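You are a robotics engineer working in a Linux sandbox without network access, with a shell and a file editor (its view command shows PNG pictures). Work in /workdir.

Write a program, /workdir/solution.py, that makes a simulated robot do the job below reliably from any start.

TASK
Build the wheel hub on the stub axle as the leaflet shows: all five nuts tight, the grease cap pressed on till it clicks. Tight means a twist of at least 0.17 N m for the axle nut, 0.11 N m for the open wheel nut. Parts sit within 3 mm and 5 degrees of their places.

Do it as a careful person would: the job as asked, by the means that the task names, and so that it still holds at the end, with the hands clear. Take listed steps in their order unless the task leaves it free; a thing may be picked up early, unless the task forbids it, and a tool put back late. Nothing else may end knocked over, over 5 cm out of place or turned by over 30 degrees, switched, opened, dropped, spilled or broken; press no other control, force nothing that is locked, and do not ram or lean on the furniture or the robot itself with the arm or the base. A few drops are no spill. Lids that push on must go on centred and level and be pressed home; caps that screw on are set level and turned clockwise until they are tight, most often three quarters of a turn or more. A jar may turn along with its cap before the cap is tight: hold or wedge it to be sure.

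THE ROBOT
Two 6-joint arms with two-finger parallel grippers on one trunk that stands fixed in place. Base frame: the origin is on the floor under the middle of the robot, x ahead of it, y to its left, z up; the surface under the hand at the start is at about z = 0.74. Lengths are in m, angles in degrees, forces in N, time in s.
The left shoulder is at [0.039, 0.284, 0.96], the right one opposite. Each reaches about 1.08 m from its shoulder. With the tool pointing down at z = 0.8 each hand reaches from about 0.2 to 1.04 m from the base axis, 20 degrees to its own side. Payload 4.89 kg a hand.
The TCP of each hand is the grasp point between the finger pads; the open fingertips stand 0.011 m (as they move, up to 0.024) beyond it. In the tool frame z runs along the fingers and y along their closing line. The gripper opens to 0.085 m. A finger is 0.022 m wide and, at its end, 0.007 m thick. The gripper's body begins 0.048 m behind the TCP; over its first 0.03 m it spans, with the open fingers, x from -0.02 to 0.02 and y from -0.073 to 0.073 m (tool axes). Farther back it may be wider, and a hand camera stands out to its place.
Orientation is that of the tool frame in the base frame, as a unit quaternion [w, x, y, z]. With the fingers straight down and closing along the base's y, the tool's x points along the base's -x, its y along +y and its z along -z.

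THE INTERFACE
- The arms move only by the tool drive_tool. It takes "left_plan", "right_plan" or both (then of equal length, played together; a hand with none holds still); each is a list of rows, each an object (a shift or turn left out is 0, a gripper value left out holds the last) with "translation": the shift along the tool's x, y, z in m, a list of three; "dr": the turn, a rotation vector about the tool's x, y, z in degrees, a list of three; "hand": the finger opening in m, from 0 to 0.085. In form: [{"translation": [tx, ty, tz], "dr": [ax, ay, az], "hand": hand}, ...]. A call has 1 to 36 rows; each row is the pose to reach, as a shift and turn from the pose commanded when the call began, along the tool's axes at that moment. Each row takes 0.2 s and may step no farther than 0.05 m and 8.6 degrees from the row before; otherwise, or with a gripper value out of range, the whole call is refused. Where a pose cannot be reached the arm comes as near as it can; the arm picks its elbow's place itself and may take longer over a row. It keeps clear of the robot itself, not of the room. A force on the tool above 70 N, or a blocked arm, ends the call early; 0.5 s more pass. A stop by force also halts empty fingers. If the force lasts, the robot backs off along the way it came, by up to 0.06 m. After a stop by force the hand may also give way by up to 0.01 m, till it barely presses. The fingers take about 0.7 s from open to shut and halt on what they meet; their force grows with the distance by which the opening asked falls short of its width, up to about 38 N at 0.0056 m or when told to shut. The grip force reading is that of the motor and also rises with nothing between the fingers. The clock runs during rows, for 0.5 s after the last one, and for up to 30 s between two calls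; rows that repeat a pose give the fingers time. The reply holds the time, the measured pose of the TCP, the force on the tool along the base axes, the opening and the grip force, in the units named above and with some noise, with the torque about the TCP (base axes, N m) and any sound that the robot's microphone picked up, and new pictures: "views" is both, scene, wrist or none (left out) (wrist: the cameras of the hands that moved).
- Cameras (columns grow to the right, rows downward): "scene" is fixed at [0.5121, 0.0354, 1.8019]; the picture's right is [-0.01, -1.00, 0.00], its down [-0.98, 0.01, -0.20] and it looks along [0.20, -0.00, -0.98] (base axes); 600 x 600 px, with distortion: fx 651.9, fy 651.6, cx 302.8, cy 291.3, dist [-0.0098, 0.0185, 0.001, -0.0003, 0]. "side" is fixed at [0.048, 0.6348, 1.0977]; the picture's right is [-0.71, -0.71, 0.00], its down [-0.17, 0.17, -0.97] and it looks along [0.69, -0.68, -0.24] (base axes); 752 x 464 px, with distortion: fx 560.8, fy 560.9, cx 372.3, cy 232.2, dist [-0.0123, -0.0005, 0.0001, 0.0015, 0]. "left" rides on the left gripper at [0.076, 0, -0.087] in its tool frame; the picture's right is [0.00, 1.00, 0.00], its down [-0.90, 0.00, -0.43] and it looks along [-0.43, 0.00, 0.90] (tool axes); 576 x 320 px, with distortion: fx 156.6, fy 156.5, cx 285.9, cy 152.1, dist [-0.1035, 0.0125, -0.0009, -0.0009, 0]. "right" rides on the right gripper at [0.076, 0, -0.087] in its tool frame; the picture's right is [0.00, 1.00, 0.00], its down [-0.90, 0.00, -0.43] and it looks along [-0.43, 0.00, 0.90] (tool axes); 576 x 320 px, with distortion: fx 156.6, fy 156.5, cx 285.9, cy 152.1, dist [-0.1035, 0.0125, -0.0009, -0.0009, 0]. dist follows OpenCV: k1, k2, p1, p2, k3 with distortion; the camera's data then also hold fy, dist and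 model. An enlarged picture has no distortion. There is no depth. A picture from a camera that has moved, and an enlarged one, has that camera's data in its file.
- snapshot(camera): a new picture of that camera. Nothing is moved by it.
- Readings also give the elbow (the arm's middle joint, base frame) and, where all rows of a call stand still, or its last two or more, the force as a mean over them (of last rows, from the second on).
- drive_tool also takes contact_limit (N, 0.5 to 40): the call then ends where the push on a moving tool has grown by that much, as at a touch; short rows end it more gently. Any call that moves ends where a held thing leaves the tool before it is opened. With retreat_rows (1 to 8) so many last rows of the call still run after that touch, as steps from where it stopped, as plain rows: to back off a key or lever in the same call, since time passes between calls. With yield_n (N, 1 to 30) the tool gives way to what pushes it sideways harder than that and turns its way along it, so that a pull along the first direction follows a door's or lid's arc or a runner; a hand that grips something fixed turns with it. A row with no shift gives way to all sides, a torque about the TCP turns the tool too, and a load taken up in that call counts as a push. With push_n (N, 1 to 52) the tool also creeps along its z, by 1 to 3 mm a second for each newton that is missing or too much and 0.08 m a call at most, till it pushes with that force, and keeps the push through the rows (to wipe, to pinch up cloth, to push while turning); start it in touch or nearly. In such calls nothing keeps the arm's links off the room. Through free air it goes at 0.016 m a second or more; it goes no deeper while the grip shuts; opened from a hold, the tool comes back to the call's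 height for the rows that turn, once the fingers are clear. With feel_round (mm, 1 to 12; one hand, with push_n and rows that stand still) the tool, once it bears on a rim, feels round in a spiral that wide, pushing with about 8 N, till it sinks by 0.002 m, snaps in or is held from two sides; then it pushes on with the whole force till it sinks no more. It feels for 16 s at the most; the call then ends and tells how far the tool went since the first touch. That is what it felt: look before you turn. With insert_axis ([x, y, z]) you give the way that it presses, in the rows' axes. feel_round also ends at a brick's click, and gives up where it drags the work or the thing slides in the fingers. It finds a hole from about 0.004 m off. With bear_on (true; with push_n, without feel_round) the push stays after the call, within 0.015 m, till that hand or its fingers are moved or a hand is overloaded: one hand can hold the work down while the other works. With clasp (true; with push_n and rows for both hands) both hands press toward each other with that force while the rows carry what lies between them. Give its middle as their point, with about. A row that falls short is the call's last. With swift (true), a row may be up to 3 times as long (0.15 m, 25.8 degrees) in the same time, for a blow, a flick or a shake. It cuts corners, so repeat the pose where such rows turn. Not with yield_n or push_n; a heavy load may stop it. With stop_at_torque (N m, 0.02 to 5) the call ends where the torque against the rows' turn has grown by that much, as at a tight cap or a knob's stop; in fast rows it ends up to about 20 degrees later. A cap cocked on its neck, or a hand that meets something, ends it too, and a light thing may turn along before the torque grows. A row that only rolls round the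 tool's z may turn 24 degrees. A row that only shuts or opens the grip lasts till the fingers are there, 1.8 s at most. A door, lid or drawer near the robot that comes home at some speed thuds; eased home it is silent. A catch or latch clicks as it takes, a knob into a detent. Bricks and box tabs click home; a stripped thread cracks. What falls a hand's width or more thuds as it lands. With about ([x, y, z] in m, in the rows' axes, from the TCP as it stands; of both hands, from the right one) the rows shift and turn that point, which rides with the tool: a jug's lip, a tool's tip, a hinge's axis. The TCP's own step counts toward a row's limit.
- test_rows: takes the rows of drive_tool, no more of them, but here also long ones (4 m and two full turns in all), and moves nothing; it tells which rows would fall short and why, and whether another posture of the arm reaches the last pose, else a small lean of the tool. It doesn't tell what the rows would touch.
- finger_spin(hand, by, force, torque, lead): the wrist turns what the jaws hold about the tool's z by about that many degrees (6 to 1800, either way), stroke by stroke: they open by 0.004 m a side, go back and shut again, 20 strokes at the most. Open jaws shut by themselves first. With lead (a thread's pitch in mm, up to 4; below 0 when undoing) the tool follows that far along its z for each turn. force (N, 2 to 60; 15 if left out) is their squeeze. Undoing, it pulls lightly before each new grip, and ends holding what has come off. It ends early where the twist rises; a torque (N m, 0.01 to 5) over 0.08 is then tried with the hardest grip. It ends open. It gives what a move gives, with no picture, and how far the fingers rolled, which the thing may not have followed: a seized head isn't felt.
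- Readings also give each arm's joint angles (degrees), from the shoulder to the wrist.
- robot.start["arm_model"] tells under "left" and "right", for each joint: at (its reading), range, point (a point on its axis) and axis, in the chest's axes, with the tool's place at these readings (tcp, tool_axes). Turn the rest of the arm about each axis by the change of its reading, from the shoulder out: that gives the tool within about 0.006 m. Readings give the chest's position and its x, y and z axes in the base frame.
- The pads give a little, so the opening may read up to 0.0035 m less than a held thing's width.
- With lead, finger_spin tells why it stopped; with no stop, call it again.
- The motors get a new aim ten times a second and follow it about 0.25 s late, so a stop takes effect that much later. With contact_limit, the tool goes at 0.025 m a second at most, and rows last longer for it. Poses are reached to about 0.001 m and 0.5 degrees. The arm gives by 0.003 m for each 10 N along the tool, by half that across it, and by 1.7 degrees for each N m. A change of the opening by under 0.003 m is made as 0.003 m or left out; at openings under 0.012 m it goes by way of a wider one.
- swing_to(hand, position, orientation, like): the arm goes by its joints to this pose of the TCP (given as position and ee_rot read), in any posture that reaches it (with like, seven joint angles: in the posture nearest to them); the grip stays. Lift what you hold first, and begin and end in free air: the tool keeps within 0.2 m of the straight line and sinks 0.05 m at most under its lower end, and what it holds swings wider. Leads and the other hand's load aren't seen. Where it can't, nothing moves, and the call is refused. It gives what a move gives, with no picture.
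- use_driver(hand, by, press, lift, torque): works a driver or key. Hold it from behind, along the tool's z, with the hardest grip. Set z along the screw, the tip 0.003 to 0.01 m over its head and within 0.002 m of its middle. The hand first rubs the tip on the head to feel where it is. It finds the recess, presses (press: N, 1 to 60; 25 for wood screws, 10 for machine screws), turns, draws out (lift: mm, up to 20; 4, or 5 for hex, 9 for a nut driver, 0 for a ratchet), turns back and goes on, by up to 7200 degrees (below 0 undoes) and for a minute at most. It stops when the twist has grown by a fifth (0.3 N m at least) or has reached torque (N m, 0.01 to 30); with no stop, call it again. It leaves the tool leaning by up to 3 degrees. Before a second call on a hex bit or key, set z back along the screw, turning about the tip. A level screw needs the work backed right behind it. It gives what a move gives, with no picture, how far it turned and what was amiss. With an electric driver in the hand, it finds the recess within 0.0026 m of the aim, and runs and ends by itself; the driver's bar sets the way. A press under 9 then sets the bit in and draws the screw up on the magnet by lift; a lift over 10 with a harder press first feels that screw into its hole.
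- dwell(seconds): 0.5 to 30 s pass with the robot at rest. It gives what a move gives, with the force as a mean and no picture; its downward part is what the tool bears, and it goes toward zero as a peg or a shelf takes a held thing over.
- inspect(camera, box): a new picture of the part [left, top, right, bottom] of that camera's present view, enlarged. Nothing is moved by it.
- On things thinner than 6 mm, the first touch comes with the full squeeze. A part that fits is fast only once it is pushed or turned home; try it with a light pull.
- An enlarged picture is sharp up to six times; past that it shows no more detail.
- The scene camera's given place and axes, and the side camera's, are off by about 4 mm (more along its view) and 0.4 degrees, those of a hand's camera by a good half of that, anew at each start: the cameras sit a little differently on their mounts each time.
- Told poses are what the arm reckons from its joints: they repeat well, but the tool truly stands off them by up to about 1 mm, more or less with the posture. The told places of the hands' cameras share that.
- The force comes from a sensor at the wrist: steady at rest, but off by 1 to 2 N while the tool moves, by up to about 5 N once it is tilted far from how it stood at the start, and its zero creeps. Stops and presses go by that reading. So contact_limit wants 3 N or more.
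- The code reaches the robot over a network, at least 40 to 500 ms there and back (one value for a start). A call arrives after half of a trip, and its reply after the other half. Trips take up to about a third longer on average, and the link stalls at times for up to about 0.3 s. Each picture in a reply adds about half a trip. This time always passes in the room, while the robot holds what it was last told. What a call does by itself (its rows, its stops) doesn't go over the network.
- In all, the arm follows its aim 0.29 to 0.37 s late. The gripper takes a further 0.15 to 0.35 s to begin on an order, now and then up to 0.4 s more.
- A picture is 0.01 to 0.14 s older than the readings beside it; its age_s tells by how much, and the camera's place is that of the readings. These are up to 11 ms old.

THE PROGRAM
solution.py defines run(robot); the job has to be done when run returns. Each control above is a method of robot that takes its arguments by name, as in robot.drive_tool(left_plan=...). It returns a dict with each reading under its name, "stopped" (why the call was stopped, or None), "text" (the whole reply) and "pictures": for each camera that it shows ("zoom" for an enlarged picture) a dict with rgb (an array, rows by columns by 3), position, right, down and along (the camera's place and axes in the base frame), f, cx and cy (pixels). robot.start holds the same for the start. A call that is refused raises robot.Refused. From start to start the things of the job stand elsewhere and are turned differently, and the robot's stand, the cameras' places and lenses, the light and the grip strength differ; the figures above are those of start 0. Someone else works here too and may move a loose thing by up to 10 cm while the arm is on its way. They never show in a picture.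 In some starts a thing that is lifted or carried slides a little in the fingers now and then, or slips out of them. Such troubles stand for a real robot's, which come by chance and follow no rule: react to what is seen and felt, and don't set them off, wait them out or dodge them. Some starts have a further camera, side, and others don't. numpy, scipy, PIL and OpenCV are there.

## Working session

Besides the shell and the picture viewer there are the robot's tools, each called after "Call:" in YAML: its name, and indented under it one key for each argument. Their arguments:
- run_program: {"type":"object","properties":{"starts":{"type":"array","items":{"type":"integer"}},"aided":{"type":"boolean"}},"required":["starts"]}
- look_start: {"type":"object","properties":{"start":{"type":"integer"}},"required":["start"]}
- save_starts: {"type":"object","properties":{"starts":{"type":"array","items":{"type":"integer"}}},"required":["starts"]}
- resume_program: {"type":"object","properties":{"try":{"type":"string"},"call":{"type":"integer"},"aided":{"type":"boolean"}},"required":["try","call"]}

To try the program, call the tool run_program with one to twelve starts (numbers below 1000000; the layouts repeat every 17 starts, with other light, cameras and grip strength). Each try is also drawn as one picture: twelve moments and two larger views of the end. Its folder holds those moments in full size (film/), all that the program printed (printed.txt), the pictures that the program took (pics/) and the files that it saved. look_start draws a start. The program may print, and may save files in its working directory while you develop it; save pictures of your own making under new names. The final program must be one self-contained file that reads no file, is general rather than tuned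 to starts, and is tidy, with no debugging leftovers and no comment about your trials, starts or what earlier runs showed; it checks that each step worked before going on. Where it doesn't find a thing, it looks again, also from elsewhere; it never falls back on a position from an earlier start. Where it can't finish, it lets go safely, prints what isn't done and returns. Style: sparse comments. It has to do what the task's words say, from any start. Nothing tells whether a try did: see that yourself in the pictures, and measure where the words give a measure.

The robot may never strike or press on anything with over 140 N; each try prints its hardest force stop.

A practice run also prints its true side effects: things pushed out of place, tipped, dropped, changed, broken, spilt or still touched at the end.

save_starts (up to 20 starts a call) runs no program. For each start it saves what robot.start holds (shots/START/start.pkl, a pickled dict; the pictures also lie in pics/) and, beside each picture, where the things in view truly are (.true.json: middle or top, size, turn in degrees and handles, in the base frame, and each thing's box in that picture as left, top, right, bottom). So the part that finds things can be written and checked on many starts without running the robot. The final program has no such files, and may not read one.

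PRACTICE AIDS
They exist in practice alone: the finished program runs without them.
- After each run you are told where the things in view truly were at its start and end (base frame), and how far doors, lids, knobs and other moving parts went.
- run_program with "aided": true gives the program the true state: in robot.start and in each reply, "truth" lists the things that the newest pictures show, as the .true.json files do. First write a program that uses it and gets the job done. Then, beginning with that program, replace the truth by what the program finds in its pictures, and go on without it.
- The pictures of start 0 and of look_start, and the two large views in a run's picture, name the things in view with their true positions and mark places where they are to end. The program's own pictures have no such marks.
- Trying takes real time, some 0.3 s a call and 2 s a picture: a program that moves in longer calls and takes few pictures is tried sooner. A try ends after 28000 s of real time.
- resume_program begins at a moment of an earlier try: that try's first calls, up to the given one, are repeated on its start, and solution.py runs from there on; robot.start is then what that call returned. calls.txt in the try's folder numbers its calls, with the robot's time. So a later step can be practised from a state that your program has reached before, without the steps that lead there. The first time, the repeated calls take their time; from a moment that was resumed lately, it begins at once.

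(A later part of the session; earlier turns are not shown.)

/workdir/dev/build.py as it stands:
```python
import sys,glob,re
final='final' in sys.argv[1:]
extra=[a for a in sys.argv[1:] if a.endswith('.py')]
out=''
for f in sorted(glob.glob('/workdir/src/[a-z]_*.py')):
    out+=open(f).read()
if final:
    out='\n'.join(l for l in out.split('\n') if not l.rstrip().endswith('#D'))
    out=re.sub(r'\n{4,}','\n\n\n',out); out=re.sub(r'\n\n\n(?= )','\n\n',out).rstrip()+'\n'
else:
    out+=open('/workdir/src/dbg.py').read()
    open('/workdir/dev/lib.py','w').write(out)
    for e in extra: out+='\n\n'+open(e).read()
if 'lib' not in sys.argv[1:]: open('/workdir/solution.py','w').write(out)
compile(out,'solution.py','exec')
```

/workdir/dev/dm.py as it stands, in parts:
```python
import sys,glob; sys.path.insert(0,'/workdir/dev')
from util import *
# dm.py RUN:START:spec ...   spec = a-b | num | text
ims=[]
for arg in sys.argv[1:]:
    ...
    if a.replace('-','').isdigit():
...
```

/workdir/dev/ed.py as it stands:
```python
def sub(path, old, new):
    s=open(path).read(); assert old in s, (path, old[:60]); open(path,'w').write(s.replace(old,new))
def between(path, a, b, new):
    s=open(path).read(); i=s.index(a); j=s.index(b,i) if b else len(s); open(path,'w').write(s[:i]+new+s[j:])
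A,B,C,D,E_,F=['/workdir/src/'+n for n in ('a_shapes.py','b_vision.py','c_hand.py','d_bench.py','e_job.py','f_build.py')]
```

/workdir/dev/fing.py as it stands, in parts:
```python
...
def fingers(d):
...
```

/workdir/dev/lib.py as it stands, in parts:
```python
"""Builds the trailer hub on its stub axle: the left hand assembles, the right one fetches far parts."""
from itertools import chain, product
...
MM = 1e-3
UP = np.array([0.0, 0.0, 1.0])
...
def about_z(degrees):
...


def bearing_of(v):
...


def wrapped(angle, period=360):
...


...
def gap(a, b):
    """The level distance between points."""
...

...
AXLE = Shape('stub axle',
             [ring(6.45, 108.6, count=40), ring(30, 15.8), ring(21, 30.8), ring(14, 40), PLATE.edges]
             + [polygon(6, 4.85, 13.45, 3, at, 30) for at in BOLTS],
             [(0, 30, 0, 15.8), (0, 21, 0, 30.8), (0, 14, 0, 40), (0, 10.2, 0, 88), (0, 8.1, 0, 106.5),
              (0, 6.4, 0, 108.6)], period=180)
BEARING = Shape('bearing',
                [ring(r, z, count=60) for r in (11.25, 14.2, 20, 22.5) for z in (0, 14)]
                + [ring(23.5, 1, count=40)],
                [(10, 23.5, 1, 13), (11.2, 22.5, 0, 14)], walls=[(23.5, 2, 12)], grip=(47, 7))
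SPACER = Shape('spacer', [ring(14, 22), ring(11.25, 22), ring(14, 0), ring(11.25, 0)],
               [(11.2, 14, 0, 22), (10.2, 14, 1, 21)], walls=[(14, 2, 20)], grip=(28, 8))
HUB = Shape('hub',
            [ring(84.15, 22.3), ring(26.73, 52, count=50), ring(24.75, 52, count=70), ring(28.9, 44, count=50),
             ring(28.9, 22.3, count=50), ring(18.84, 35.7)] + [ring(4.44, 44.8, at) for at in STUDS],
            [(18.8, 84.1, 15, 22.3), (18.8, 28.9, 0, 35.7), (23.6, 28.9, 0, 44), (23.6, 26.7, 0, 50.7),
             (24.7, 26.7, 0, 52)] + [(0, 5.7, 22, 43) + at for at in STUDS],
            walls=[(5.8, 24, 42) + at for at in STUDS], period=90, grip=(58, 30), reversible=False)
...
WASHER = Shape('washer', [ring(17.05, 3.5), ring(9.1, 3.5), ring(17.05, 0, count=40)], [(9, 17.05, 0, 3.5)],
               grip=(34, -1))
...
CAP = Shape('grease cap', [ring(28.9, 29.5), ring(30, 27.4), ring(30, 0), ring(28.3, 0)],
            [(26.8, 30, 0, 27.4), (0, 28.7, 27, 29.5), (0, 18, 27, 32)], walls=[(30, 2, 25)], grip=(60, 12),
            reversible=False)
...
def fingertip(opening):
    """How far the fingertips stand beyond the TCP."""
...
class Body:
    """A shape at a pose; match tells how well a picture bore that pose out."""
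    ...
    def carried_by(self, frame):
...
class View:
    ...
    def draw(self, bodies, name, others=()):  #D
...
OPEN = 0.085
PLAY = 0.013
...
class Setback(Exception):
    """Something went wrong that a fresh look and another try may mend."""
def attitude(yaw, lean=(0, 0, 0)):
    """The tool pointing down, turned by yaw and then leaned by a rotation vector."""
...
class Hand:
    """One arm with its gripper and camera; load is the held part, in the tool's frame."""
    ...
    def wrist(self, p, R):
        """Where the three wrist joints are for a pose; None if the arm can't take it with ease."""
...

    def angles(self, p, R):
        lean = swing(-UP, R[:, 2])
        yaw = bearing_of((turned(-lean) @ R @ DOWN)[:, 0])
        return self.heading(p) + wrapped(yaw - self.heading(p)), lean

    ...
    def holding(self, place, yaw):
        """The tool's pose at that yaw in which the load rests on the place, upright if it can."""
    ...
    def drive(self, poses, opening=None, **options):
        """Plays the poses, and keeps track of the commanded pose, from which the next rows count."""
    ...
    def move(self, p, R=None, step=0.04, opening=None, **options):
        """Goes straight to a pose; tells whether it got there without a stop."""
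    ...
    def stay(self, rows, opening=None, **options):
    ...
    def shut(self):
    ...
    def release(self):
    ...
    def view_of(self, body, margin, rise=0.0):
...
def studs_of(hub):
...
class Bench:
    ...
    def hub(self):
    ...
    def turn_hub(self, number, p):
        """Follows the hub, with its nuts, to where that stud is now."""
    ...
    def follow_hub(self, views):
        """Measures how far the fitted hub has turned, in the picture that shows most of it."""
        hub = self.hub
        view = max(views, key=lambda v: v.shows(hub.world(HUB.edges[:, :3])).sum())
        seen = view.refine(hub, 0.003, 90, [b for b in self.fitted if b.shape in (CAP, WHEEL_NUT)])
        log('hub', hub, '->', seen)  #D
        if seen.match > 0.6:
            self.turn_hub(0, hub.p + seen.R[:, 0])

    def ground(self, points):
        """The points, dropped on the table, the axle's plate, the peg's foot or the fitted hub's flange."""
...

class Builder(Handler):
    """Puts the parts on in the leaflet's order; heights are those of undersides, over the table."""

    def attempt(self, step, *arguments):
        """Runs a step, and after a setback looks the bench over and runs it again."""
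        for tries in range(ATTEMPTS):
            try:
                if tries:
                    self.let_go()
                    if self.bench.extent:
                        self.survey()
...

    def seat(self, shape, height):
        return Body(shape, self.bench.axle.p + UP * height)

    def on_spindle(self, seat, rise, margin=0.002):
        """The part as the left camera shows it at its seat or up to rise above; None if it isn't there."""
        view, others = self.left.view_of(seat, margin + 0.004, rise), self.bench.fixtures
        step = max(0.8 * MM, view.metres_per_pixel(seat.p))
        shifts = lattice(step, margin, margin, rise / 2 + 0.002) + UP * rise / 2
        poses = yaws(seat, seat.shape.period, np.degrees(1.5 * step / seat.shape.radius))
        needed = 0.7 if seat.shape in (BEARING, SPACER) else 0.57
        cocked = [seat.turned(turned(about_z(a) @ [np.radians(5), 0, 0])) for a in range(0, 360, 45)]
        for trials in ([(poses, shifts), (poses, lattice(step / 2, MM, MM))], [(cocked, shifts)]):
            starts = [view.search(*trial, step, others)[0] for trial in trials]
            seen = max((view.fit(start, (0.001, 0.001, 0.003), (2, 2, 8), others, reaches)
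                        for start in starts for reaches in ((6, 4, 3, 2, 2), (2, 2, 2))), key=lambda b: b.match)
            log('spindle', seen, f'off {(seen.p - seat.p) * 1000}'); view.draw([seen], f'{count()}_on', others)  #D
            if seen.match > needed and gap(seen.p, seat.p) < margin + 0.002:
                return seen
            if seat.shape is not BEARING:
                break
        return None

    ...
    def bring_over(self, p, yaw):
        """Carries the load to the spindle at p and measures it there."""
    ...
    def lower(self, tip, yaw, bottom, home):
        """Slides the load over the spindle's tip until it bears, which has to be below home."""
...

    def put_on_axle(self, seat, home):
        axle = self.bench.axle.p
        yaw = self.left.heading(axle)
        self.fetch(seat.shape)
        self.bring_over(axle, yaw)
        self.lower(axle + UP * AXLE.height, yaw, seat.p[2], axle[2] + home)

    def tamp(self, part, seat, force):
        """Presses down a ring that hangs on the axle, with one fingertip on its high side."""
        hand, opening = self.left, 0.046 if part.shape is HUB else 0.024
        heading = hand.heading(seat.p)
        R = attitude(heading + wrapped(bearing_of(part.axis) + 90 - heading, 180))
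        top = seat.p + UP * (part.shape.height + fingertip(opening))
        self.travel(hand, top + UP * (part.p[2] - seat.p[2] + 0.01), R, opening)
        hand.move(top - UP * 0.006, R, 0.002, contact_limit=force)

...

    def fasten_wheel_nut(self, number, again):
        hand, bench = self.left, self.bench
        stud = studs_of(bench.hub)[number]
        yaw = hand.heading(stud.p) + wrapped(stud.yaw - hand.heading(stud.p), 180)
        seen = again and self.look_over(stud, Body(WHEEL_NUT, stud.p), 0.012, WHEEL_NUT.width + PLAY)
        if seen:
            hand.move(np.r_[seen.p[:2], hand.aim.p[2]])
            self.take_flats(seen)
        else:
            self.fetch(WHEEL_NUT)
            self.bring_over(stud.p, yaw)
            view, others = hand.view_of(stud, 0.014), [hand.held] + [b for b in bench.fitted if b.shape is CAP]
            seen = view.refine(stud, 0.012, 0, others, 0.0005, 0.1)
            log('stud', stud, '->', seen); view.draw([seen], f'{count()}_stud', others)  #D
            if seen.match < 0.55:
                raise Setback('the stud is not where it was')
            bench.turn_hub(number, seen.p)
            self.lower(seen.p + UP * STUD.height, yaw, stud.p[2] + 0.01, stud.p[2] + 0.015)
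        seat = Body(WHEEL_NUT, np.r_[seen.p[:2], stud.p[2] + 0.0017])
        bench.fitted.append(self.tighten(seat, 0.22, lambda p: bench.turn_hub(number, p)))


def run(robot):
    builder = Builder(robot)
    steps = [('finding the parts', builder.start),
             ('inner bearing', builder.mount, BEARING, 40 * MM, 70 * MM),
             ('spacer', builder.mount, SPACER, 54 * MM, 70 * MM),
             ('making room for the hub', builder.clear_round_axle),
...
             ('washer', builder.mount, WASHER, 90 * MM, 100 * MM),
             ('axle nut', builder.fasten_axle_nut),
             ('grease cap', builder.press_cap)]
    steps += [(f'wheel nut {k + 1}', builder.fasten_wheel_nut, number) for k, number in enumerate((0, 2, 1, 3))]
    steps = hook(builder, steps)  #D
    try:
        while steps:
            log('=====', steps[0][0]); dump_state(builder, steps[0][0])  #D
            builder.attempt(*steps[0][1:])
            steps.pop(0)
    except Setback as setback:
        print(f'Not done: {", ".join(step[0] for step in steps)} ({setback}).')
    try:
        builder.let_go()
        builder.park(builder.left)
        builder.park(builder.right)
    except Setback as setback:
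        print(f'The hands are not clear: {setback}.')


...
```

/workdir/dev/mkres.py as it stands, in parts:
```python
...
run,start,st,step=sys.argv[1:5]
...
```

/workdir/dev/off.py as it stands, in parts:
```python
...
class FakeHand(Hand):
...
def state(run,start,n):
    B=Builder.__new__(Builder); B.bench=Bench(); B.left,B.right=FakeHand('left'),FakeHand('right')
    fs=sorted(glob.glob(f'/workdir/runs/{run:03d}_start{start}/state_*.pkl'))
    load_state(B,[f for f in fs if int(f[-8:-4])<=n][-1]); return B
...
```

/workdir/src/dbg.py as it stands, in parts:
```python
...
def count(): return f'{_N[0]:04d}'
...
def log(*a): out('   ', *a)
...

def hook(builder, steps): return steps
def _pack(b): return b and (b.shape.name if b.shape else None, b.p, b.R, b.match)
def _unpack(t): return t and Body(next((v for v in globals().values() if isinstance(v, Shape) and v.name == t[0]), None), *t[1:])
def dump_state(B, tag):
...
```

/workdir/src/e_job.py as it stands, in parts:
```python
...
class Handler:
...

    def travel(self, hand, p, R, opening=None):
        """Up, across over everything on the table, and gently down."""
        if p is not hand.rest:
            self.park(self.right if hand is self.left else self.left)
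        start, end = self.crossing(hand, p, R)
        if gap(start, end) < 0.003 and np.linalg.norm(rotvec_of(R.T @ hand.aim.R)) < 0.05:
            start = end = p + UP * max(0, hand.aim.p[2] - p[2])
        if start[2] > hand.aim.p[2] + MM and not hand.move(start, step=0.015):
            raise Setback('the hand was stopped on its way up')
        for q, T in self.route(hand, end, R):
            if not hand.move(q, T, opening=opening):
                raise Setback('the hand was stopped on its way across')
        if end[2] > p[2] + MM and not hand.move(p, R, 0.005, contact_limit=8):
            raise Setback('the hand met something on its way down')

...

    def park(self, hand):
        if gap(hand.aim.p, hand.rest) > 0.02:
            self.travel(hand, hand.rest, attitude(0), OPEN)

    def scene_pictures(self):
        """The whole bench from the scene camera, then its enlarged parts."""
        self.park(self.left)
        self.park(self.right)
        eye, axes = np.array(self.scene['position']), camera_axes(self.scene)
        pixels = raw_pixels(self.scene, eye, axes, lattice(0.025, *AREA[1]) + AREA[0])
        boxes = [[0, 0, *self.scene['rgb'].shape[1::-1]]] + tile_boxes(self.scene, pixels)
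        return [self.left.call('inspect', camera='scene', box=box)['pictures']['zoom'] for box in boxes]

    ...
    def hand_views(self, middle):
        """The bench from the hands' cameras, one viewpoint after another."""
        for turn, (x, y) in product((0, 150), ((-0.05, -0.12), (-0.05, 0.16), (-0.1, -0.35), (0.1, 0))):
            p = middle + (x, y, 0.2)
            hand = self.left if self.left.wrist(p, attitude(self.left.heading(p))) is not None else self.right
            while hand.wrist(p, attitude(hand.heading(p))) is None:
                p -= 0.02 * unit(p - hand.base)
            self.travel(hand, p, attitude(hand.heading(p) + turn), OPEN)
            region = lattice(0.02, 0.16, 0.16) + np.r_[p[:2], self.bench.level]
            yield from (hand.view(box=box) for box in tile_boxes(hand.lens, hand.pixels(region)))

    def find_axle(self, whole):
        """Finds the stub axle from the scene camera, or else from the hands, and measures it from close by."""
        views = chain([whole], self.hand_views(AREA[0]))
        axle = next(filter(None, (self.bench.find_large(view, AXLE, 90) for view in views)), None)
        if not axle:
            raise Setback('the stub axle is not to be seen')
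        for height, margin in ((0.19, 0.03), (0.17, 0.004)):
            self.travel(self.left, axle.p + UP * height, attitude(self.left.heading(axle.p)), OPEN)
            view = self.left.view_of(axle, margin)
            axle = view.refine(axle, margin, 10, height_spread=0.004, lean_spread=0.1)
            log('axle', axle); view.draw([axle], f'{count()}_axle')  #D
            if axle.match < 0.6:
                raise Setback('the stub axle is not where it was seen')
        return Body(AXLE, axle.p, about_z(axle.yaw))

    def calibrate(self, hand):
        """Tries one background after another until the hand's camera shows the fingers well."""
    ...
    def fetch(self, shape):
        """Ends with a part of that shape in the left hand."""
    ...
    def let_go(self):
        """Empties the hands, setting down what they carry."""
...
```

View /tmp/a.png

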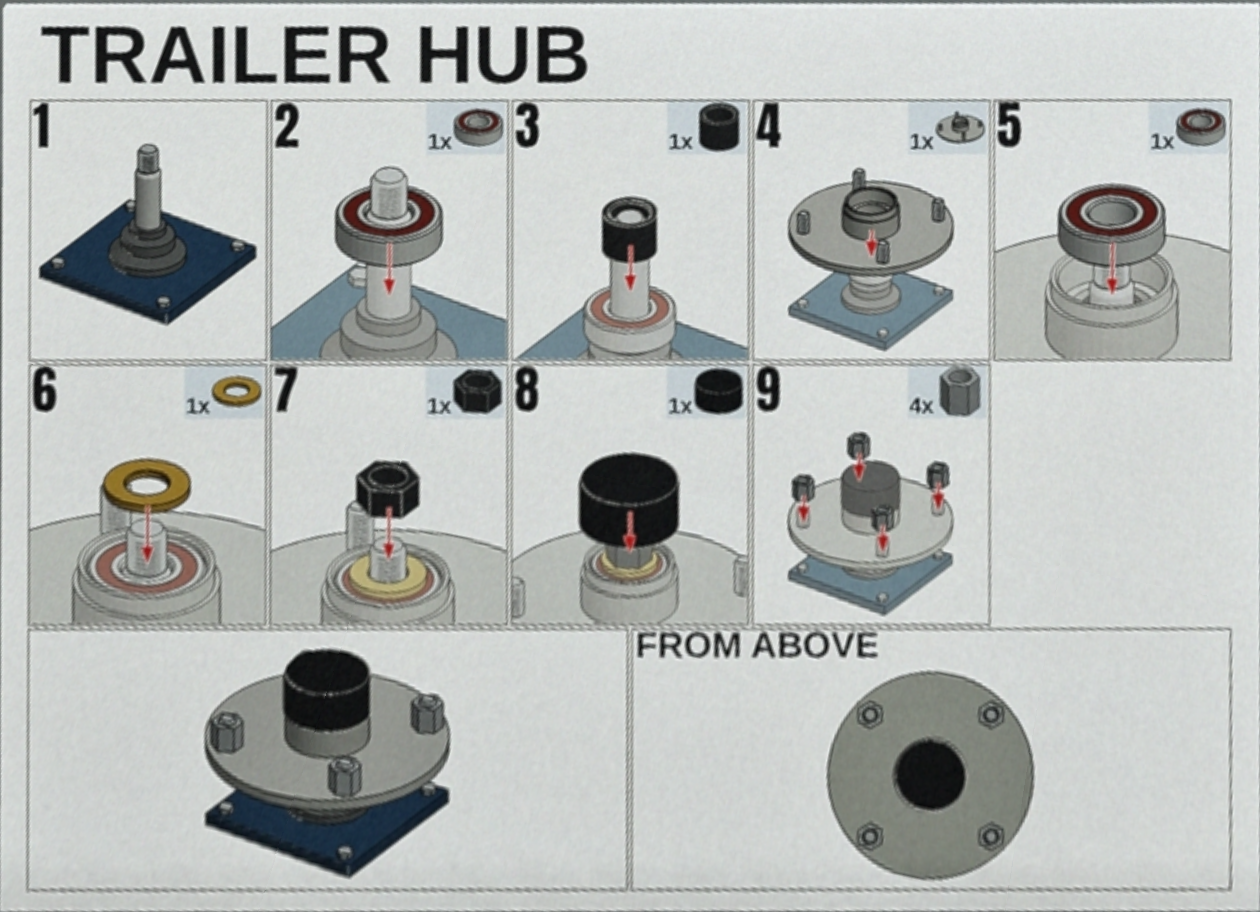

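```bash
cd /workdir && cp -r src src_old7 && grep -n "left\b\|right\b\|left_\w*'\|'left" src/d_bench.py src/e_job.py src/f_build.py src/dbg.py | grep -v left_over | cut -c1-190
```

```text
src/d_bench.py:183:        shape, upright = part.shape, part.tilt < 8
src/d_bench.py:184:        if to_mount and not upright:
src/d_bench.py:187:        if upright:
src/d_bench.py:196:            elif not upright:
src/d_bench.py:201:                pose = Body(Gripper(shape.width + PLAY + (0 if upright else 0.004)),
src/d_bench.py:204:                tilt_left = load.carried_by(Body(None, np.zeros(3), righting(load))).tilt
src/d_bench.py:205:                outcomes.setdefault(10 * round(tilt_left / 10), []).append(pose)
src/e_job.py:9:    """Finds the parts and brings them to the left hand."""
src/e_job.py:13:        self.left, self.right = (Hand(robot, readings, side) for side in ('left', 'right'))
src/e_job.py:21:            self.park(self.right if hand is self.left else self.left)
src/e_job.py:62:        self.park(self.left)
src/e_job.py:63:        self.park(self.right)
src/e_job.py:67:        return [self.left.call('inspect', camera='scene', box=box)['pictures']['zoom'] for box in boxes]
src/e_job.py:76:            hand = self.left if self.left.wrist(p, attitude(self.left.heading(p))) is not None else self.right
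src/e_job.py:90:            self.travel(self.left, axle.p + UP * height, attitude(self.left.heading(axle.p)), OPEN)
src/e_job.py:91:            view = self.left.view_of(axle, margin)
src/e_job.py:110:        self.calibrate(self.left)
src/e_job.py:111:        self.calibrate(self.right)
src/e_job.py:211:        """Stands the load on a free place where the left hand can take it squarely."""
src/e_job.py:213:        for place in bench.free_places(shape, hand.tool.p, self.left)[:150]:
src/e_job.py:230:        """Moves a part, or else what is in its way, to where the left hand can take it squarely."""
src/e_job.py:231:        bench, hands = self.bench, (self.left, self.right)
src/e_job.py:245:        """Ends with a part of that shape in the left hand."""
src/e_job.py:254:            costs = [bench.grip(self.left, b, True)[1] for b in parts]
src/e_job.py:256:                             key=lambda pair: (bench.trust(pair[1]) < SURE, pair[0], gap(pair[1].p, self.left.base)))
src/e_job.py:259:            elif self.pick(self.left, part, True):
src/e_job.py:265:        for hand in (self.left, self.right):
src/f_build.py:27:        """The part as the left camera shows it at its seat or up to rise above; None if it isn't there."""
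src/f_build.py:28:        view, others = self.left.view_of(seat, margin + 0.004, rise), self.bench.fixtures
src/f_build.py:47:        hand, tip = self.left, spindle.p + UP * spindle.shape.height
src/f_build.py:57:        hand = self.left
src/f_build.py:64:        hand = self.left
src/f_build.py:85:        yaw = self.left.heading(axle)
src/f_build.py:92:        hand, opening = self.left, 0.046 if part.shape is HUB else 0.024
src/f_build.py:103:            self.left.release()
src/f_build.py:129:        hand, shape = self.left, nut.shape
src/f_build.py:141:        hand = self.left
src/f_build.py:142:        rest = np.mean([hand.stay(1)['left_wrist_torque'][2] for _ in range(3)])
src/f_build.py:158:        hand, shape = self.left, seat.shape
src/f_build.py:161:            reply = hand.call('finger_spin', hand='left', by=1800, lead=1.5, torque=0.8 * torque)
src/f_build.py:186:        hand, seat = self.left, self.seat(CAP, 84 * MM)
src/f_build.py:206:        hand, bench = self.left, self.bench
src/f_build.py:249:        builder.park(builder.left)
src/f_build.py:250:        builder.park(builder.right)
src/dbg.py:21:    extra = [l for l in r['text'].split('\n') if not l.startswith(('time', 'left_', 'right_', 'chest', 'left joints allow', 'right joints allow'))]
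src/dbg.py:34:        err=B.scene_error, hands=[(_pack(h.mount), _pack(h.load)) for h in (B.left, B.right)]), open(f'state_{count()}.pkl', 'wb'))
src/dbg.py:39:    if hasattr(B, 'left'):
src/dbg.py:40:        for h, (m, l) in zip((B.left, B.right), s['hands']): h.mount, h.load = _unpack(m), _unpack(l)
```

```bash
cd /workdir && cat > /tmp/e.py <<'EOF'
import sys,re; sys.path.insert(0,'/workdir/dev')
from ed import *
sub(A,'the left hand assembles, the right one fetches far parts.','the nearer hand fits the parts, the other fetches far ones.')
sub(E_,"brings them to the left hand.","brings them to the fitter, the hand that is nearer to the axle.")
sub(E_,"        self.left, self.right = (Hand(robot, readings, side) for side in ('left', 'right'))\n","        self.hands = [Hand(robot, readings, side) for side in ('left', 'right')]\n        self.fitter = self.hands[0]\n")
sub(E_,"            self.park(self.right if hand is self.left else self.left)\n","            self.park(*(other for other in self.hands if other is not hand))\n")
between(E_,"    def park(self, hand):","    def scene_pictures",'''    def park(self, *hands):
        for hand in hands:
            if gap(hand.aim.p, hand.rest) > 0.02:
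                self.travel(hand, hand.rest, attitude(0), OPEN)

''')
sub(E_,"        self.park(self.left)\n        self.park(self.right)\n","        self.park(*self.hands)\n")
sub(E_,"""            p = middle + (x, y, 0.2)
            hand = self.left if self.left.wrist(p, attitude(self.left.heading(p))) is not None else self.right
            while hand.wrist(p, attitude(hand.heading(p))) is None:
""","""            p = middle + (x, y * self.fitter.sign, 0.2)
            hand = self.fitter if self.fitter.reaches(p) else self.nearer_to(p)
            while not hand.reaches(p):
""")
sub(E_,"    def travel(self, hand, p, R, opening=None):",'''    def nearer_to(self, p):
        return min(self.hands, key=lambda hand: gap(p, hand.base))

    def travel(self, hand, p, R, opening=None):''')
sub(C,"    def angles(self, p, R):",'''    def reaches(self, p):
        return self.wrist(p, attitude(self.heading(p))) is not None

    def angles(self, p, R):''')
sub(E_,"""        for height, margin in ((0.19, 0.03), (0.17, 0.004)):
            self.travel(self.left, axle.p + UP * height, attitude(self.left.heading(axle.p)), OPEN)
            view = self.left.view_of(axle, margin)
""","""        hand = self.fitter = self.nearer_to(axle.p)
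        hand = self.fitter = other_fitter(self)  #D
        for height, margin in ((0.19, 0.03), (0.17, 0.004)):
            self.travel(hand, axle.p + UP * height, attitude(hand.heading(axle.p)), OPEN)
            view = hand.view_of(axle, margin)
""")
sub(E_,"        self.calibrate(self.left)\n        self.calibrate(self.right)\n","        for hand in self.hands:\n            self.calibrate(hand)\n")
sub(E_,"bench, hands = self.bench, (self.left, self.right)","bench, hands = self.bench, self.hands")
sub(E_,"for hand in (self.left, self.right):","for hand in self.hands:")
for f in (E_,F):
    s=open(f).read()
    s=s.replace("self.left","self.fitter").replace("the left hand","the fitter").replace("the left camera","the fitter's camera")
    open(f,'w').write(s)
sub(E_,"Ends with a part of that shape in the fitter.","Ends with a part of that shape in the fitter's fingers.")
sub(F,"hand.stay(1)['left_wrist_torque'][2]","hand.stay(1)[f'{hand.side}_wrist_torque'][2]")
sub(F,"hand='left'","hand=hand.side")

between(F,"    def seat(self, shape, height):","    def on_spindle",'''    def seat(self, shape, height):
        """A part's place on the axle; the hub's studs stand over the corners of the plate."""
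        axle = self.bench.axle
        return Body(shape, axle.p + UP * height, about_z(axle.yaw + 45))

''')
between(F,"    def put_on_axle(self, seat, home):","    def tamp",'''    def put_on_axle(self, seat, home):
        hand, axle = self.fitter, self.bench.axle.p
        self.fetch(seat.shape)
        yaw = hand.heading(axle)
        if seat.shape is HUB:
            yaw += wrapped(seat.yaw - hand.load.carried_by(hand.holding(axle, yaw)).yaw, HUB.period)
        self.bring_over(axle, yaw)
        self.lower(axle + UP * AXLE.height, yaw, seat.p[2], axle[2] + home)

''')
sub(F,"self.seat(CAP, 84 * MM)","self.seat(CAP, CAP_SEAT)")
sub(F,"\n\nclass Builder(Handler):","\n\nCAP_SEAT = 84 * MM\n\n\nclass Builder(Handler):")
sub(F,'''    def fasten_wheel_nut(self, number, again):
        hand, bench = self.fitter, self.bench
        stud = studs_of(bench.hub)[number]
''','''    def spin_hub(self, yaw):
        """Turns the hub to that yaw by its cap, in strokes too short to mix up the studs."""
        hand, bench = self.fitter, self.bench
        p = bench.axle.p + UP * (CAP_SEAT + CAP.grip_height + fingertip(CAP.width))
        heading = hand.heading(p)
        for _ in range(7):
            self.travel(hand, p + UP * 0.05, attitude(heading), CAP.width + PLAY)
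            if not bench.follow_hub([hand.view_of(bench.hub, 0.004)]):
                raise Setback('the hub is not to be seen')
            turn = np.clip(wrapped(yaw - bench.hub.yaw), -30, 30)
            if abs(turn) < 2:
                return
            if not hand.move(p, step=0.004, contact_limit=8):
                raise Setback('the fingers met something round the grease cap')
            hand.shut()
            for part in np.array_split(np.linspace(0, turn, 2 + int(abs(turn) / 1.5))[1:], 1):
                hand.drive([(p, attitude(heading + a)) for a in part])
            hand.release()
            bench.turn_hub(0, bench.hub.p + about_z(turn) @ bench.hub.R[:, 0])
        raise Setback('the hub does not turn')

    def square_hub(self, again):
        yaw = self.bench.hub.yaw
        self.spin_hub(yaw + wrapped(self.seat(HUB, 0).yaw - yaw, HUB.period))

    def fasten_wheel_nut(self, number, again):
        hand, bench = self.fitter, self.bench
        stud = studs_of(bench.hub)[number]
        if not hand.reaches(stud.p + UP * 0.075):
            aside = wrapped(stud.yaw - bearing_of(bench.axle.p - hand.base))
            self.spin_hub(bench.hub.yaw + np.copysign(90, aside))
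            stud = studs_of(bench.hub)[number]
''')
sub(F,'''            for part in np.array_split(np.linspace(0, turn, 2 + int(abs(turn) / 1.5))[1:], 1):
                hand.drive([(p, attitude(heading + a)) for a in part])
''','''            hand.drive([(p, attitude(heading + a)) for a in np.linspace(0, turn, 3 + int(abs(turn)))])
''')
sub(D,'''        """Measures how far the fitted hub has turned, in the picture that shows most of it."""''','''        """Measures the fitted hub's turn in the picture that shows most of it; tells whether it could."""''')
sub(D,'''            self.turn_hub(0, hub.p + seen.R[:, 0])
''','''            self.turn_hub(0, hub.p + seen.R[:, 0])
        return seen.match > 0.6
''')
sub(D,"log('hub', hub, '->', seen)  #D","log('hub', hub, '->', seen); view.draw([seen], f'{count()}_turn')  #D")
between(F,"\n\ndef run(robot):",None,'''
    def clear_hands(self, again):
        self.let_go()
        self.park(*self.hands)


def run(robot):
    builder = Builder(robot)
    steps = [('finding the parts', builder.start),
             ('inner bearing', builder.mount, BEARING, 40 * MM, 70 * MM),
             ('spacer', builder.mount, SPACER, 54 * MM, 70 * MM),
             ('making room for the hub', builder.clear_round_axle),
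             ('hub', builder.mount, HUB, 40 * MM, 45 * MM),
             ('outer bearing', builder.mount, BEARING, 76 * MM, 89 * MM),
             ('washer', builder.mount, WASHER, 90 * MM, 100 * MM),
             ('axle nut', builder.fasten_axle_nut),
             ('grease cap', builder.press_cap)]
    steps += [(f'wheel nut {k + 1}', builder.fasten_wheel_nut, number) for k, number in enumerate((0, 2, 1, 3))]
    steps += [('turning the hub as the leaflet shows', builder.square_hub)]
    steps = hook(builder, steps)  #D
    try:
        while steps:
            log('=====', steps[0][0]); dump_state(builder, steps[0][0])  #D
            builder.attempt(*steps[0][1:])
            steps.pop(0)
    except Setback as setback:
        print(f'Not done: {", ".join(step[0] for step in steps)} ({setback}).')
    try:
        builder.attempt(builder.clear_hands)
    except Setback as setback:
        print(f'The hands are not clear: {setback}.')
''')
G='/workdir/src/dbg.py'
sub(G,"for h in (B.left, B.right)]","for h in B.hands]")
sub(G,"hasattr(B, 'left')","hasattr(B, 'hands')")
sub(G,"zip((B.left, B.right), s['hands'])","zip(B.hands, s['hands'])")
sub(G,"def hook(builder, steps): return steps","def hook(builder, steps): return steps\ndef other_fitter(B): return B.fitter")
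sub('/workdir/dev/off.py',"B.left,B.right=FakeHand('left'),FakeHand('right')","B.hands=B.left,B.right=FakeHand('left'),FakeHand('right'); B.fitter=B.left")
sub('/workdir/dev/mkres.py',"(B.left, B.right)","B.hands")
EOF
python3 /tmp/e.py && python3 dev/build.py && grep -n "fitter" src/e_job.py | cut -c1-150 | head -30; grep -n "=====" runs/023_start98/log.txt | tail -3; ls runs/023_start98/state*; tail -5 runs/023_start98/calls.txt; tail -4 runs/023_start98/log.txt | cut -c1-150
```

```text
9:    """Finds the parts and brings them to the fitter, the hand that is nearer to the axle."""
14:        self.fitter = self.hands[0]
71:        return [self.fitter.call('inspect', camera='scene', box=box)['pictures']['zoom'] for box in boxes]
79:            p = middle + (x, y * self.fitter.sign, 0.2)
80:            hand = self.fitter if self.fitter.reaches(p) else self.nearer_to(p)
93:        hand = self.fitter = self.nearer_to(axle.p)
94:        hand = self.fitter = other_fitter(self)  #D
217:        """Stands the load on a free place where the fitter can take it squarely."""
219:        for place in bench.free_places(shape, hand.tool.p, self.fitter)[:150]:
236:        """Moves a part, or else what is in its way, to where the fitter can take it squarely."""
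251:        """Ends with a part of that shape in the fitter's fingers."""
260:            costs = [bench.grip(self.fitter, b, True)[1] for b in parts]
262:                             key=lambda pair: (bench.trust(pair[1]) < SURE, pair[0], gap(pair[1].p, self.fitter.base)))
265:            elif self.pick(self.fitter, part, True):
287:    ===== wheel nut 2
323:    ===== wheel nut 3
360:    ===== wheel nut 4
runs/023_start98/state_0000.pkl
runs/023_start98/state_0025.pkl
runs/023_start98/state_0043.pkl
runs/023_start98/state_0061.pkl
runs/023_start98/state_0079.pkl
runs/023_start98/state_0097.pkl
runs/023_start98/state_0129.pkl
runs/023_start98/state_0151.pkl
runs/023_start98/state_0210.pkl
runs/023_start98/state_0249.pkl
runs/023_start98/state_0281.pkl
runs/023_start98/state_0313.pkl
runs/023_start98/state_0346.pkl
394 1450.8 s drive_tool
395 1452.6 s drive_tool
396 1454.2 s drive_tool
397 1456.0 s drive_tool
398 1460.2 s drive_tool
[395] 1452.6 L drive_ n1 h32  [690.3  85.8 836.3] yaw -115.5 [-0.1  0.1] F [-1.2 -0.3  0.8] T [ 0.11 -0.13  0.  ] w 32.5 g 0.0 
[396] 1454.2 L drive_ n1 h46  [690.3  85.8 836.3] yaw -115.5 [-0.1  0.1] F [-0.9 -0.4  1. ] T [ 0.11 -0.1   0.  ] w 45.1 g 0.0 
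[397] 1456.0 L drive_ n5   [691.3  86.1 888.5] yaw -116.0 [-0.1  0.1] F [-0.8 -0.9  1. ] T [ 0.13 -0.11 -0.02] w 45.1 g 0.1 
[398] 1460.2 L drive_ n17 h85  [ 322.6  551.1 1000. ] yaw -0.2 [ 0.2 -0.2] F [-0.9 -0.7  1. ] T [ 0.12 -0.12  0.  ] w 85.1 g 0.1 
```

```bash
cd /workdir && python3 dev/mkres.py 23 98 346 "turning the hub as the leaflet shows" && sed -i "s/    return pre + steps.*/    return steps[k:] + [('spin', lambda again: B.spin_hub(B.bench.hub.yaw + 90))] + steps[k:]/" dev/x_res.py && python3 dev/build.py dev/x_res.py
```

```text
(no output)
```

Call:
resume_program:
  try: "023_start98"
  call: 396

```text
start 98: the program ran to its end; ended at 1547 s after 44 calls; force stops 0; side effects: none; picture: runs/024_start98/film.png
truly, at the start (base frame, m): sealed bearing middle [0.567, -0.028, 0.747], turned 81.0 degrees; sealed bearing middle [0.887, -0.04, 0.747], turned 99.0 degrees; spacer tube middle [0.835, 0.132, 0.751], turned -117.0 degrees; wheel hub middle [0.602, 0.153, 0.766], turned 122.0 degrees; thrust washer middle [0.568, -0.15, 0.759], turned -83.0 degrees; axle nut middle [0.76, 0.014, 0.747], turned -14.0 degrees; grease cap middle [0.72, -0.3, 0.756], turned -134.0 degrees; open wheel nut middle [0.685, -0.162, 0.749], turned -122.0 degrees; open wheel nut middle [0.862, 0.056, 0.749], turned -92.0 degrees; open wheel nut middle [0.639, -0.018, 0.749], turned 102.0 degrees; open wheel nut middle [0.851, -0.138, 0.749], turned 19.0 degrees; washer peg middle [0.568, -0.15, 0.751], turned -83.0 degrees
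truly, at the end (base frame, m): sealed bearing middle [0.72, 0.15, 0.787], turned 94.0 degrees; sealed bearing middle [0.72, 0.15, 0.823], turned 108.0 degrees; spacer tube middle [0.72, 0.15, 0.805], turned -105.0 degrees; wheel hub middle [0.72, 0.149, 0.806], turned -180.0 degrees; thrust washer middle [0.72, 0.149, 0.831], turned -30.0 degrees; axle nut middle [0.72, 0.15, 0.84], turned -27.0 degrees; grease cap middle [0.72, 0.149, 0.84], turned -44.0 degrees; open wheel nut middle [0.77, 0.199, 0.813], turned -43.0 degrees; open wheel nut middle [0.671, 0.1, 0.813], turned -44.0 degrees; open wheel nut middle [0.671, 0.199, 0.813], turned -74.0 degrees; open wheel nut middle [0.77, 0.1, 0.813], turned 166.0 degrees
```

```bash
cd /workdir && cut -c1-175 runs/024_start98/log.txt | head -40; python3 dev/dm.py 24:98:turn
```

```text
    ===== turning the hub as the leaflet shows
[1] 1456.7 L drive_ n5   [691.6  86.  888.9] yaw -116.0 [-0.1  0.1] F [-0.8 -0.8  0.8] T [ 0.11 -0.1  -0.02] w 45.1 g 0.0 
[2] 1460.2 L drive_ n14 h73  [721.2 148.9 904.8] yaw -12.5 [ 0.1 -0.1] F [-1.2 -0.7  1. ] T [ 0.11 -0.18 -0.01] w 73.1 g 0.1 
    hub <hub [720.6 149.3 779. ] yaw -21.8 lean [0. 0.] m 0.00> -> <hub [720.8 149.2 779.8] yaw -25.3 lean [-0.1 -0.1] m 0.81>
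[4] 1464.5 L drive_ n14  {'contact_limit': 8} [721.6 149.  853.9] yaw -12.6 [ 0.1 -0.1] F [-0.9 -0.4  1. ] T [ 0.06 -0.12  0.01] w 73.1 g 0.0 
[5] 1466.8 L drive_ n1 h0  [721.7 149.4 854.1] yaw -12.6 [ 0.2 -0.1] F [-0.8 -0.1  1.2] T [ 0.06 -0.14 -0.01] w 59.2 g 30.5 
[6] 1467.8 L drive_ n1   [721.7 149.4 854.1] yaw -12.6 [ 0.2 -0.1] F [-0.9 -0.2  1.1] T [ 0.04 -0.13 -0.01] w 59.2 g 30.5 
[7] 1473.0 L drive_ n22   [721.  148.9 854.1] yaw -31.8 [ 0.2 -0.2] F [-0.8 -0.3  1.1] T [ 0.08 -0.15  0.06] w 59.2 g 30.8 
[8] 1474.4 L drive_ n1 h72  [721.  148.9 854.1] yaw -32.2 [ 0.1 -0.1] F [-1.  -0.3  1.1] T [ 0.08 -0.17  0.  ] w 72.1 g 0.1 
[9] 1476.0 L drive_ n4   [720.9 148.9 888.1] yaw -32.2 [ 0.  -0.3] F [-0.8 -0.5  0.5] T [ 0.08 -0.12 -0.01] w 72.1 g 0.0 
[10] 1477.6 L drive_ n4 h73  [721.1 148.8 904.1] yaw -12.1 [-0.1 -0.1] F [-1.  -0.7  0.6] T [ 0.11 -0.13 -0.01] w 72.1 g 0.0 
    hub <hub [720.6 149.3 779. ] yaw -45.1 lean [0. 0.] m 0.00> -> <hub [720.4 149.3 779.9] yaw -44.8 lean [-0. -0.] m 0.86>
    ===== spin
[12] 1479.5 L drive_ n2 h73  [720.4 149.3 904.2] yaw -12.2 [-0.1 -0.1] F [-1.  -0.5  1. ] T [ 0.07 -0.13 -0.01] w 72.1 g 0.0 
    hub <hub [720.6 149.3 779. ] yaw -44.8 lean [0. 0.] m 0.00> -> <hub [720.2 148.9 780. ] yaw -44.8 lean [-0.1 -0. ] m 0.87>
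[14] 1483.9 L drive_ n14  {'contact_limit': 8} [720.1 149.5 853.7] yaw -12.2 [-0.1 -0.1] F [-1.1 -0.7  1.3] T [ 0.11 -0.15  0.  ] w 72.1 g 0.0 
[15] 1486.1 L drive_ n1 h0  [720.2 149.6 853.9] yaw -12.1 [-0.  -0.1] F [-0.9 -0.7  1.5] T [ 0.14 -0.13  0.01] w 59.5 g 30.4 
[16] 1487.1 L drive_ n1   [720.2 149.6 853.9] yaw -12.1 [-0.  -0.1] F [-0.9 -0.7  1.5] T [ 0.15 -0.11  0.04] w 59.5 g 30.0 
[17] 1494.5 L drive_ n33   [720.3 149.5 853.9] yaw 17.8 [ 0.  -0.1] F [-0.9 -0.6  1.1] T [ 0.09 -0.12 -0.05] w 59.5 g 30.5 
[18] 1495.9 L drive_ n1 h72  [720.3 149.5 853.9] yaw 17.8 [ 0.  -0.1] F [-0.8 -0.5  1. ] T [ 0.09 -0.12  0.  ] w 73.1 g 0.0 
[19] 1497.5 L drive_ n4   [720.6 149.3 888.1] yaw 17.8 [ 0.  -0.1] F [-0.8 -0.4  0.7] T [ 0.08 -0.1  -0.02] w 73.1 g 0.1 
[20] 1499.3 L drive_ n5 h73  [720.7 149.3 904.2] yaw -12.2 [ 0.2 -0. ] F [-0.4 -0.2  0.6] T [ 0.04 -0.05 -0.01] w 73.1 g 0.1 
    hub <hub [720.6 149.3 779. ] yaw -14.8 lean [0. 0.] m 0.00> -> <hub [720.3 149.1 779.7] yaw -15.1 lean [-0.1 -0.1] m 0.78>
[22] 1503.6 L drive_ n14  {'contact_limit': 8} [721.  149.2 853.9] yaw -12.2 [ 0.2 -0. ] F [-1.  -0.2  1.3] T [ 0.05 -0.13  0.  ] w 73.1 g 0.1 
[23] 1505.9 L drive_ n1 h0  [721.  149.2 854.1] yaw -12.2 [ 0.2 -0. ] F [-0.8 -0.1  1.3] T [ 0.03 -0.08  0.  ] w 59.8 g 31.2 
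[24] 1506.9 L drive_ n1   [721.  149.2 854.1] yaw -12.2 [ 0.2 -0. ] F [-0.8 -0.   1.4] T [ 0.03 -0.11  0.  ] w 59.8 g 30.9 
[25] 1514.3 L drive_ n33   [721.  149.6 854.1] yaw 17.8 [0.2 0. ] F [-0.8 -0.3  1.1] T [ 0.08 -0.1  -0.07] w 59.8 g 31.0 
[26] 1515.9 L drive_ n1 h73  [721.  149.6 854.1] yaw 17.8 [0.2 0. ] F [-0.7 -0.4  1.2] T [ 0.08 -0.1   0.01] w 72.8 g 0.0 
[27] 1517.5 L drive_ n4   [720.5 149.5 887.9] yaw 17.8 [0.2 0. ] F [-0.9 -0.5  0.7] T [ 0.09 -0.12 -0.01] w 72.8 g 0.0 
[28] 1519.3 L drive_ n5 h73  [720.6 149.4 903.5] yaw -12.1 [-0.1  0.2] F [-0.9 -0.5  0.5] T [ 0.1  -0.13  0.  ] w 72.8 g 0.1 
    hub <hub [720.6 149.3 779. ] yaw 14.9 lean [0. 0.] m 0.00> -> <hub [720.5 149.  779.7] yaw 14.9 lean [-0.1 -0.1] m 0.87>
[30] 1523.6 L drive_ n14  {'contact_limit': 8} [720.6 149.3 853.8] yaw -11.9 [-0.1  0.2] F [-0.6 -0.1  1.4] T [ 0.04 -0.09  0.  ] w 72.8 g 0.1 
[31] 1525.9 L drive_ n1 h0  [720.7 149.2 854.1] yaw -12.1 [-0.1  0.2] F [-0.8 -0.2  1.5] T [ 0.06 -0.11 -0.01] w 59.5 g 30.4 
[32] 1526.9 L drive_ n1   [720.7 149.2 854.1] yaw -12.1 [-0.1  0.2] F [-0.8 -0.2  1.5] T [ 0.08 -0.11 -0.02] w 59.5 g 30.5 
[33] 1534.3 L drive_ n33   [720.7 149.5 854.1] yaw 17.7 [-0.1  0.1] F [-0.6 -0.2  1.2] T [ 0.07 -0.11 -0.08] w 59.5 g 30.3 
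[34] 1535.7 L drive_ n1 h72  [720.7 149.5 854.1] yaw 18.2 [-0.1  0.2] F [-0.6 -0.5  1.2] T [ 0.08 -0.12  0.  ] w 72.8 g 0.1 
[35] 1537.3 L drive_ n4   [720.6 149.6 888.5] yaw 18.2 [-0.1  0.2] F [-0.8  0.   0.5] T [ 0.03 -0.09 -0.02] w 72.8 g 0.0 
[36] 1539.1 L drive_ n5 h73  [720.8 149.4 904. ] yaw -12.2 [-0.  -0.1] F [-0.6 -0.3  0.6] T [ 0.06 -0.09 -0.01] w 72.8 g 0.0 
    hub <hub [720.6 149.3 779. ] yaw 44.9 lean [0. 0.] m 0.00> -> <hub [720.5 149.  779.8] yaw 45.0 lean [-0.  -0.1] m 0.85>
    ===== turning the hub as the leaflet shows
```

View /tmp/a.png

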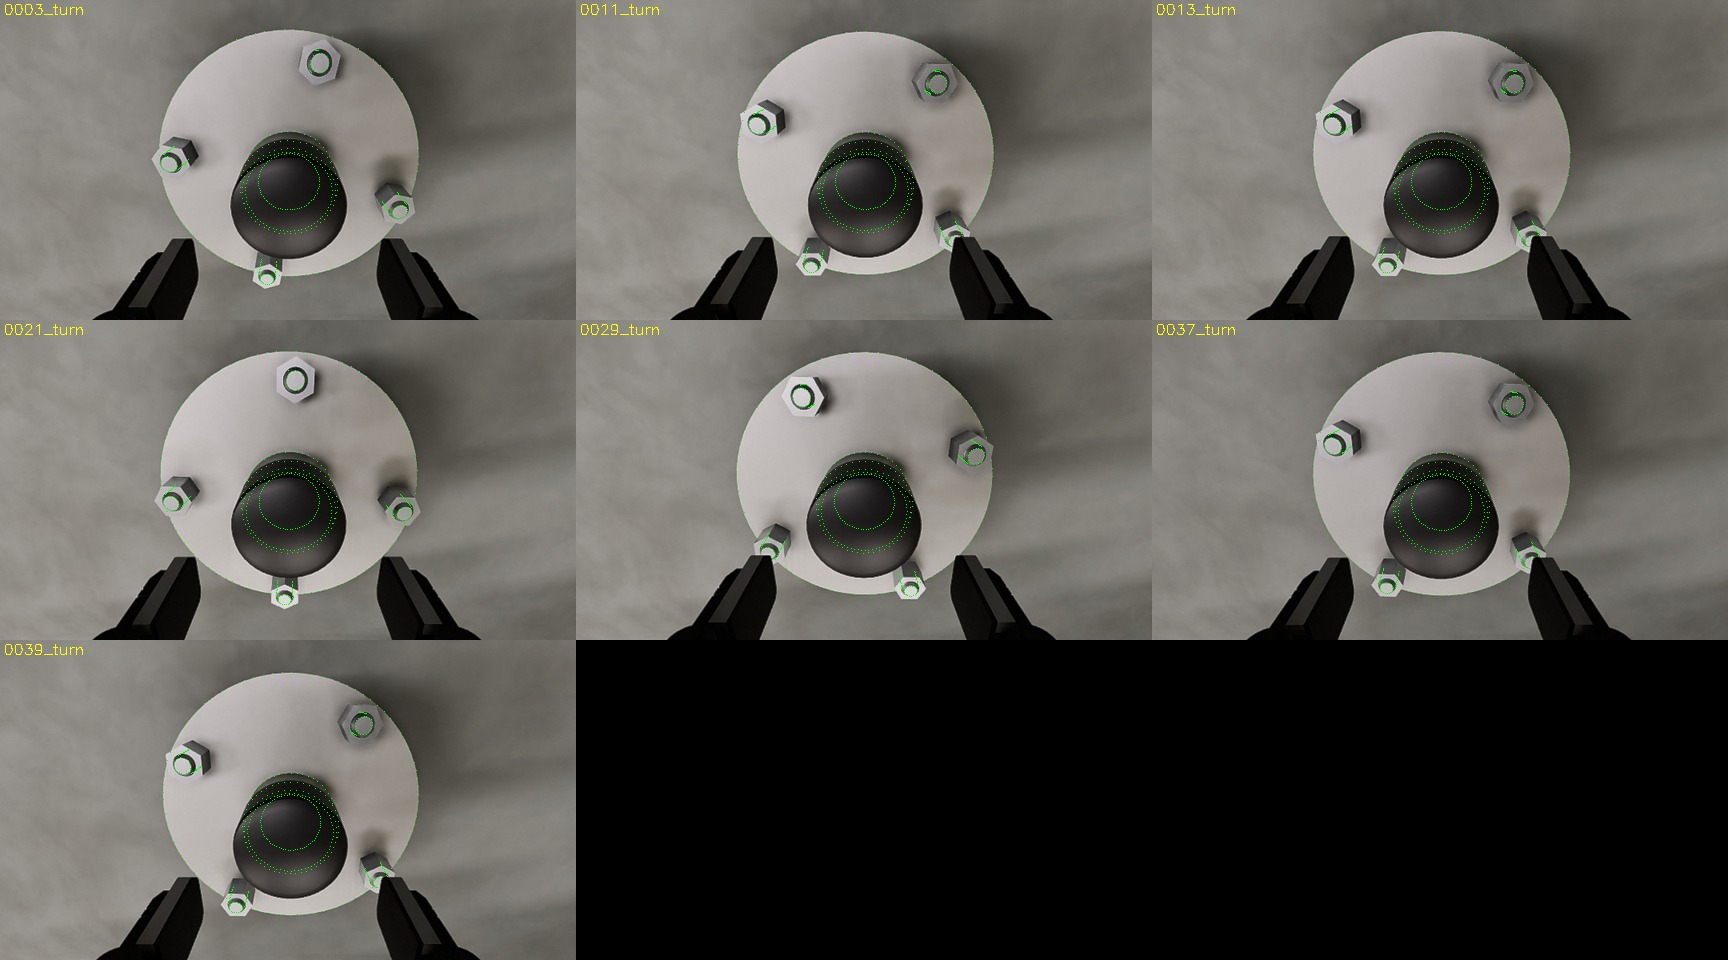

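```bash
cd /workdir && printf 'def other_fitter(B): return B.hands[1]\n' > dev/x_right.py && python3 dev/build.py dev/x_right.py
```

```text
(no output)
```

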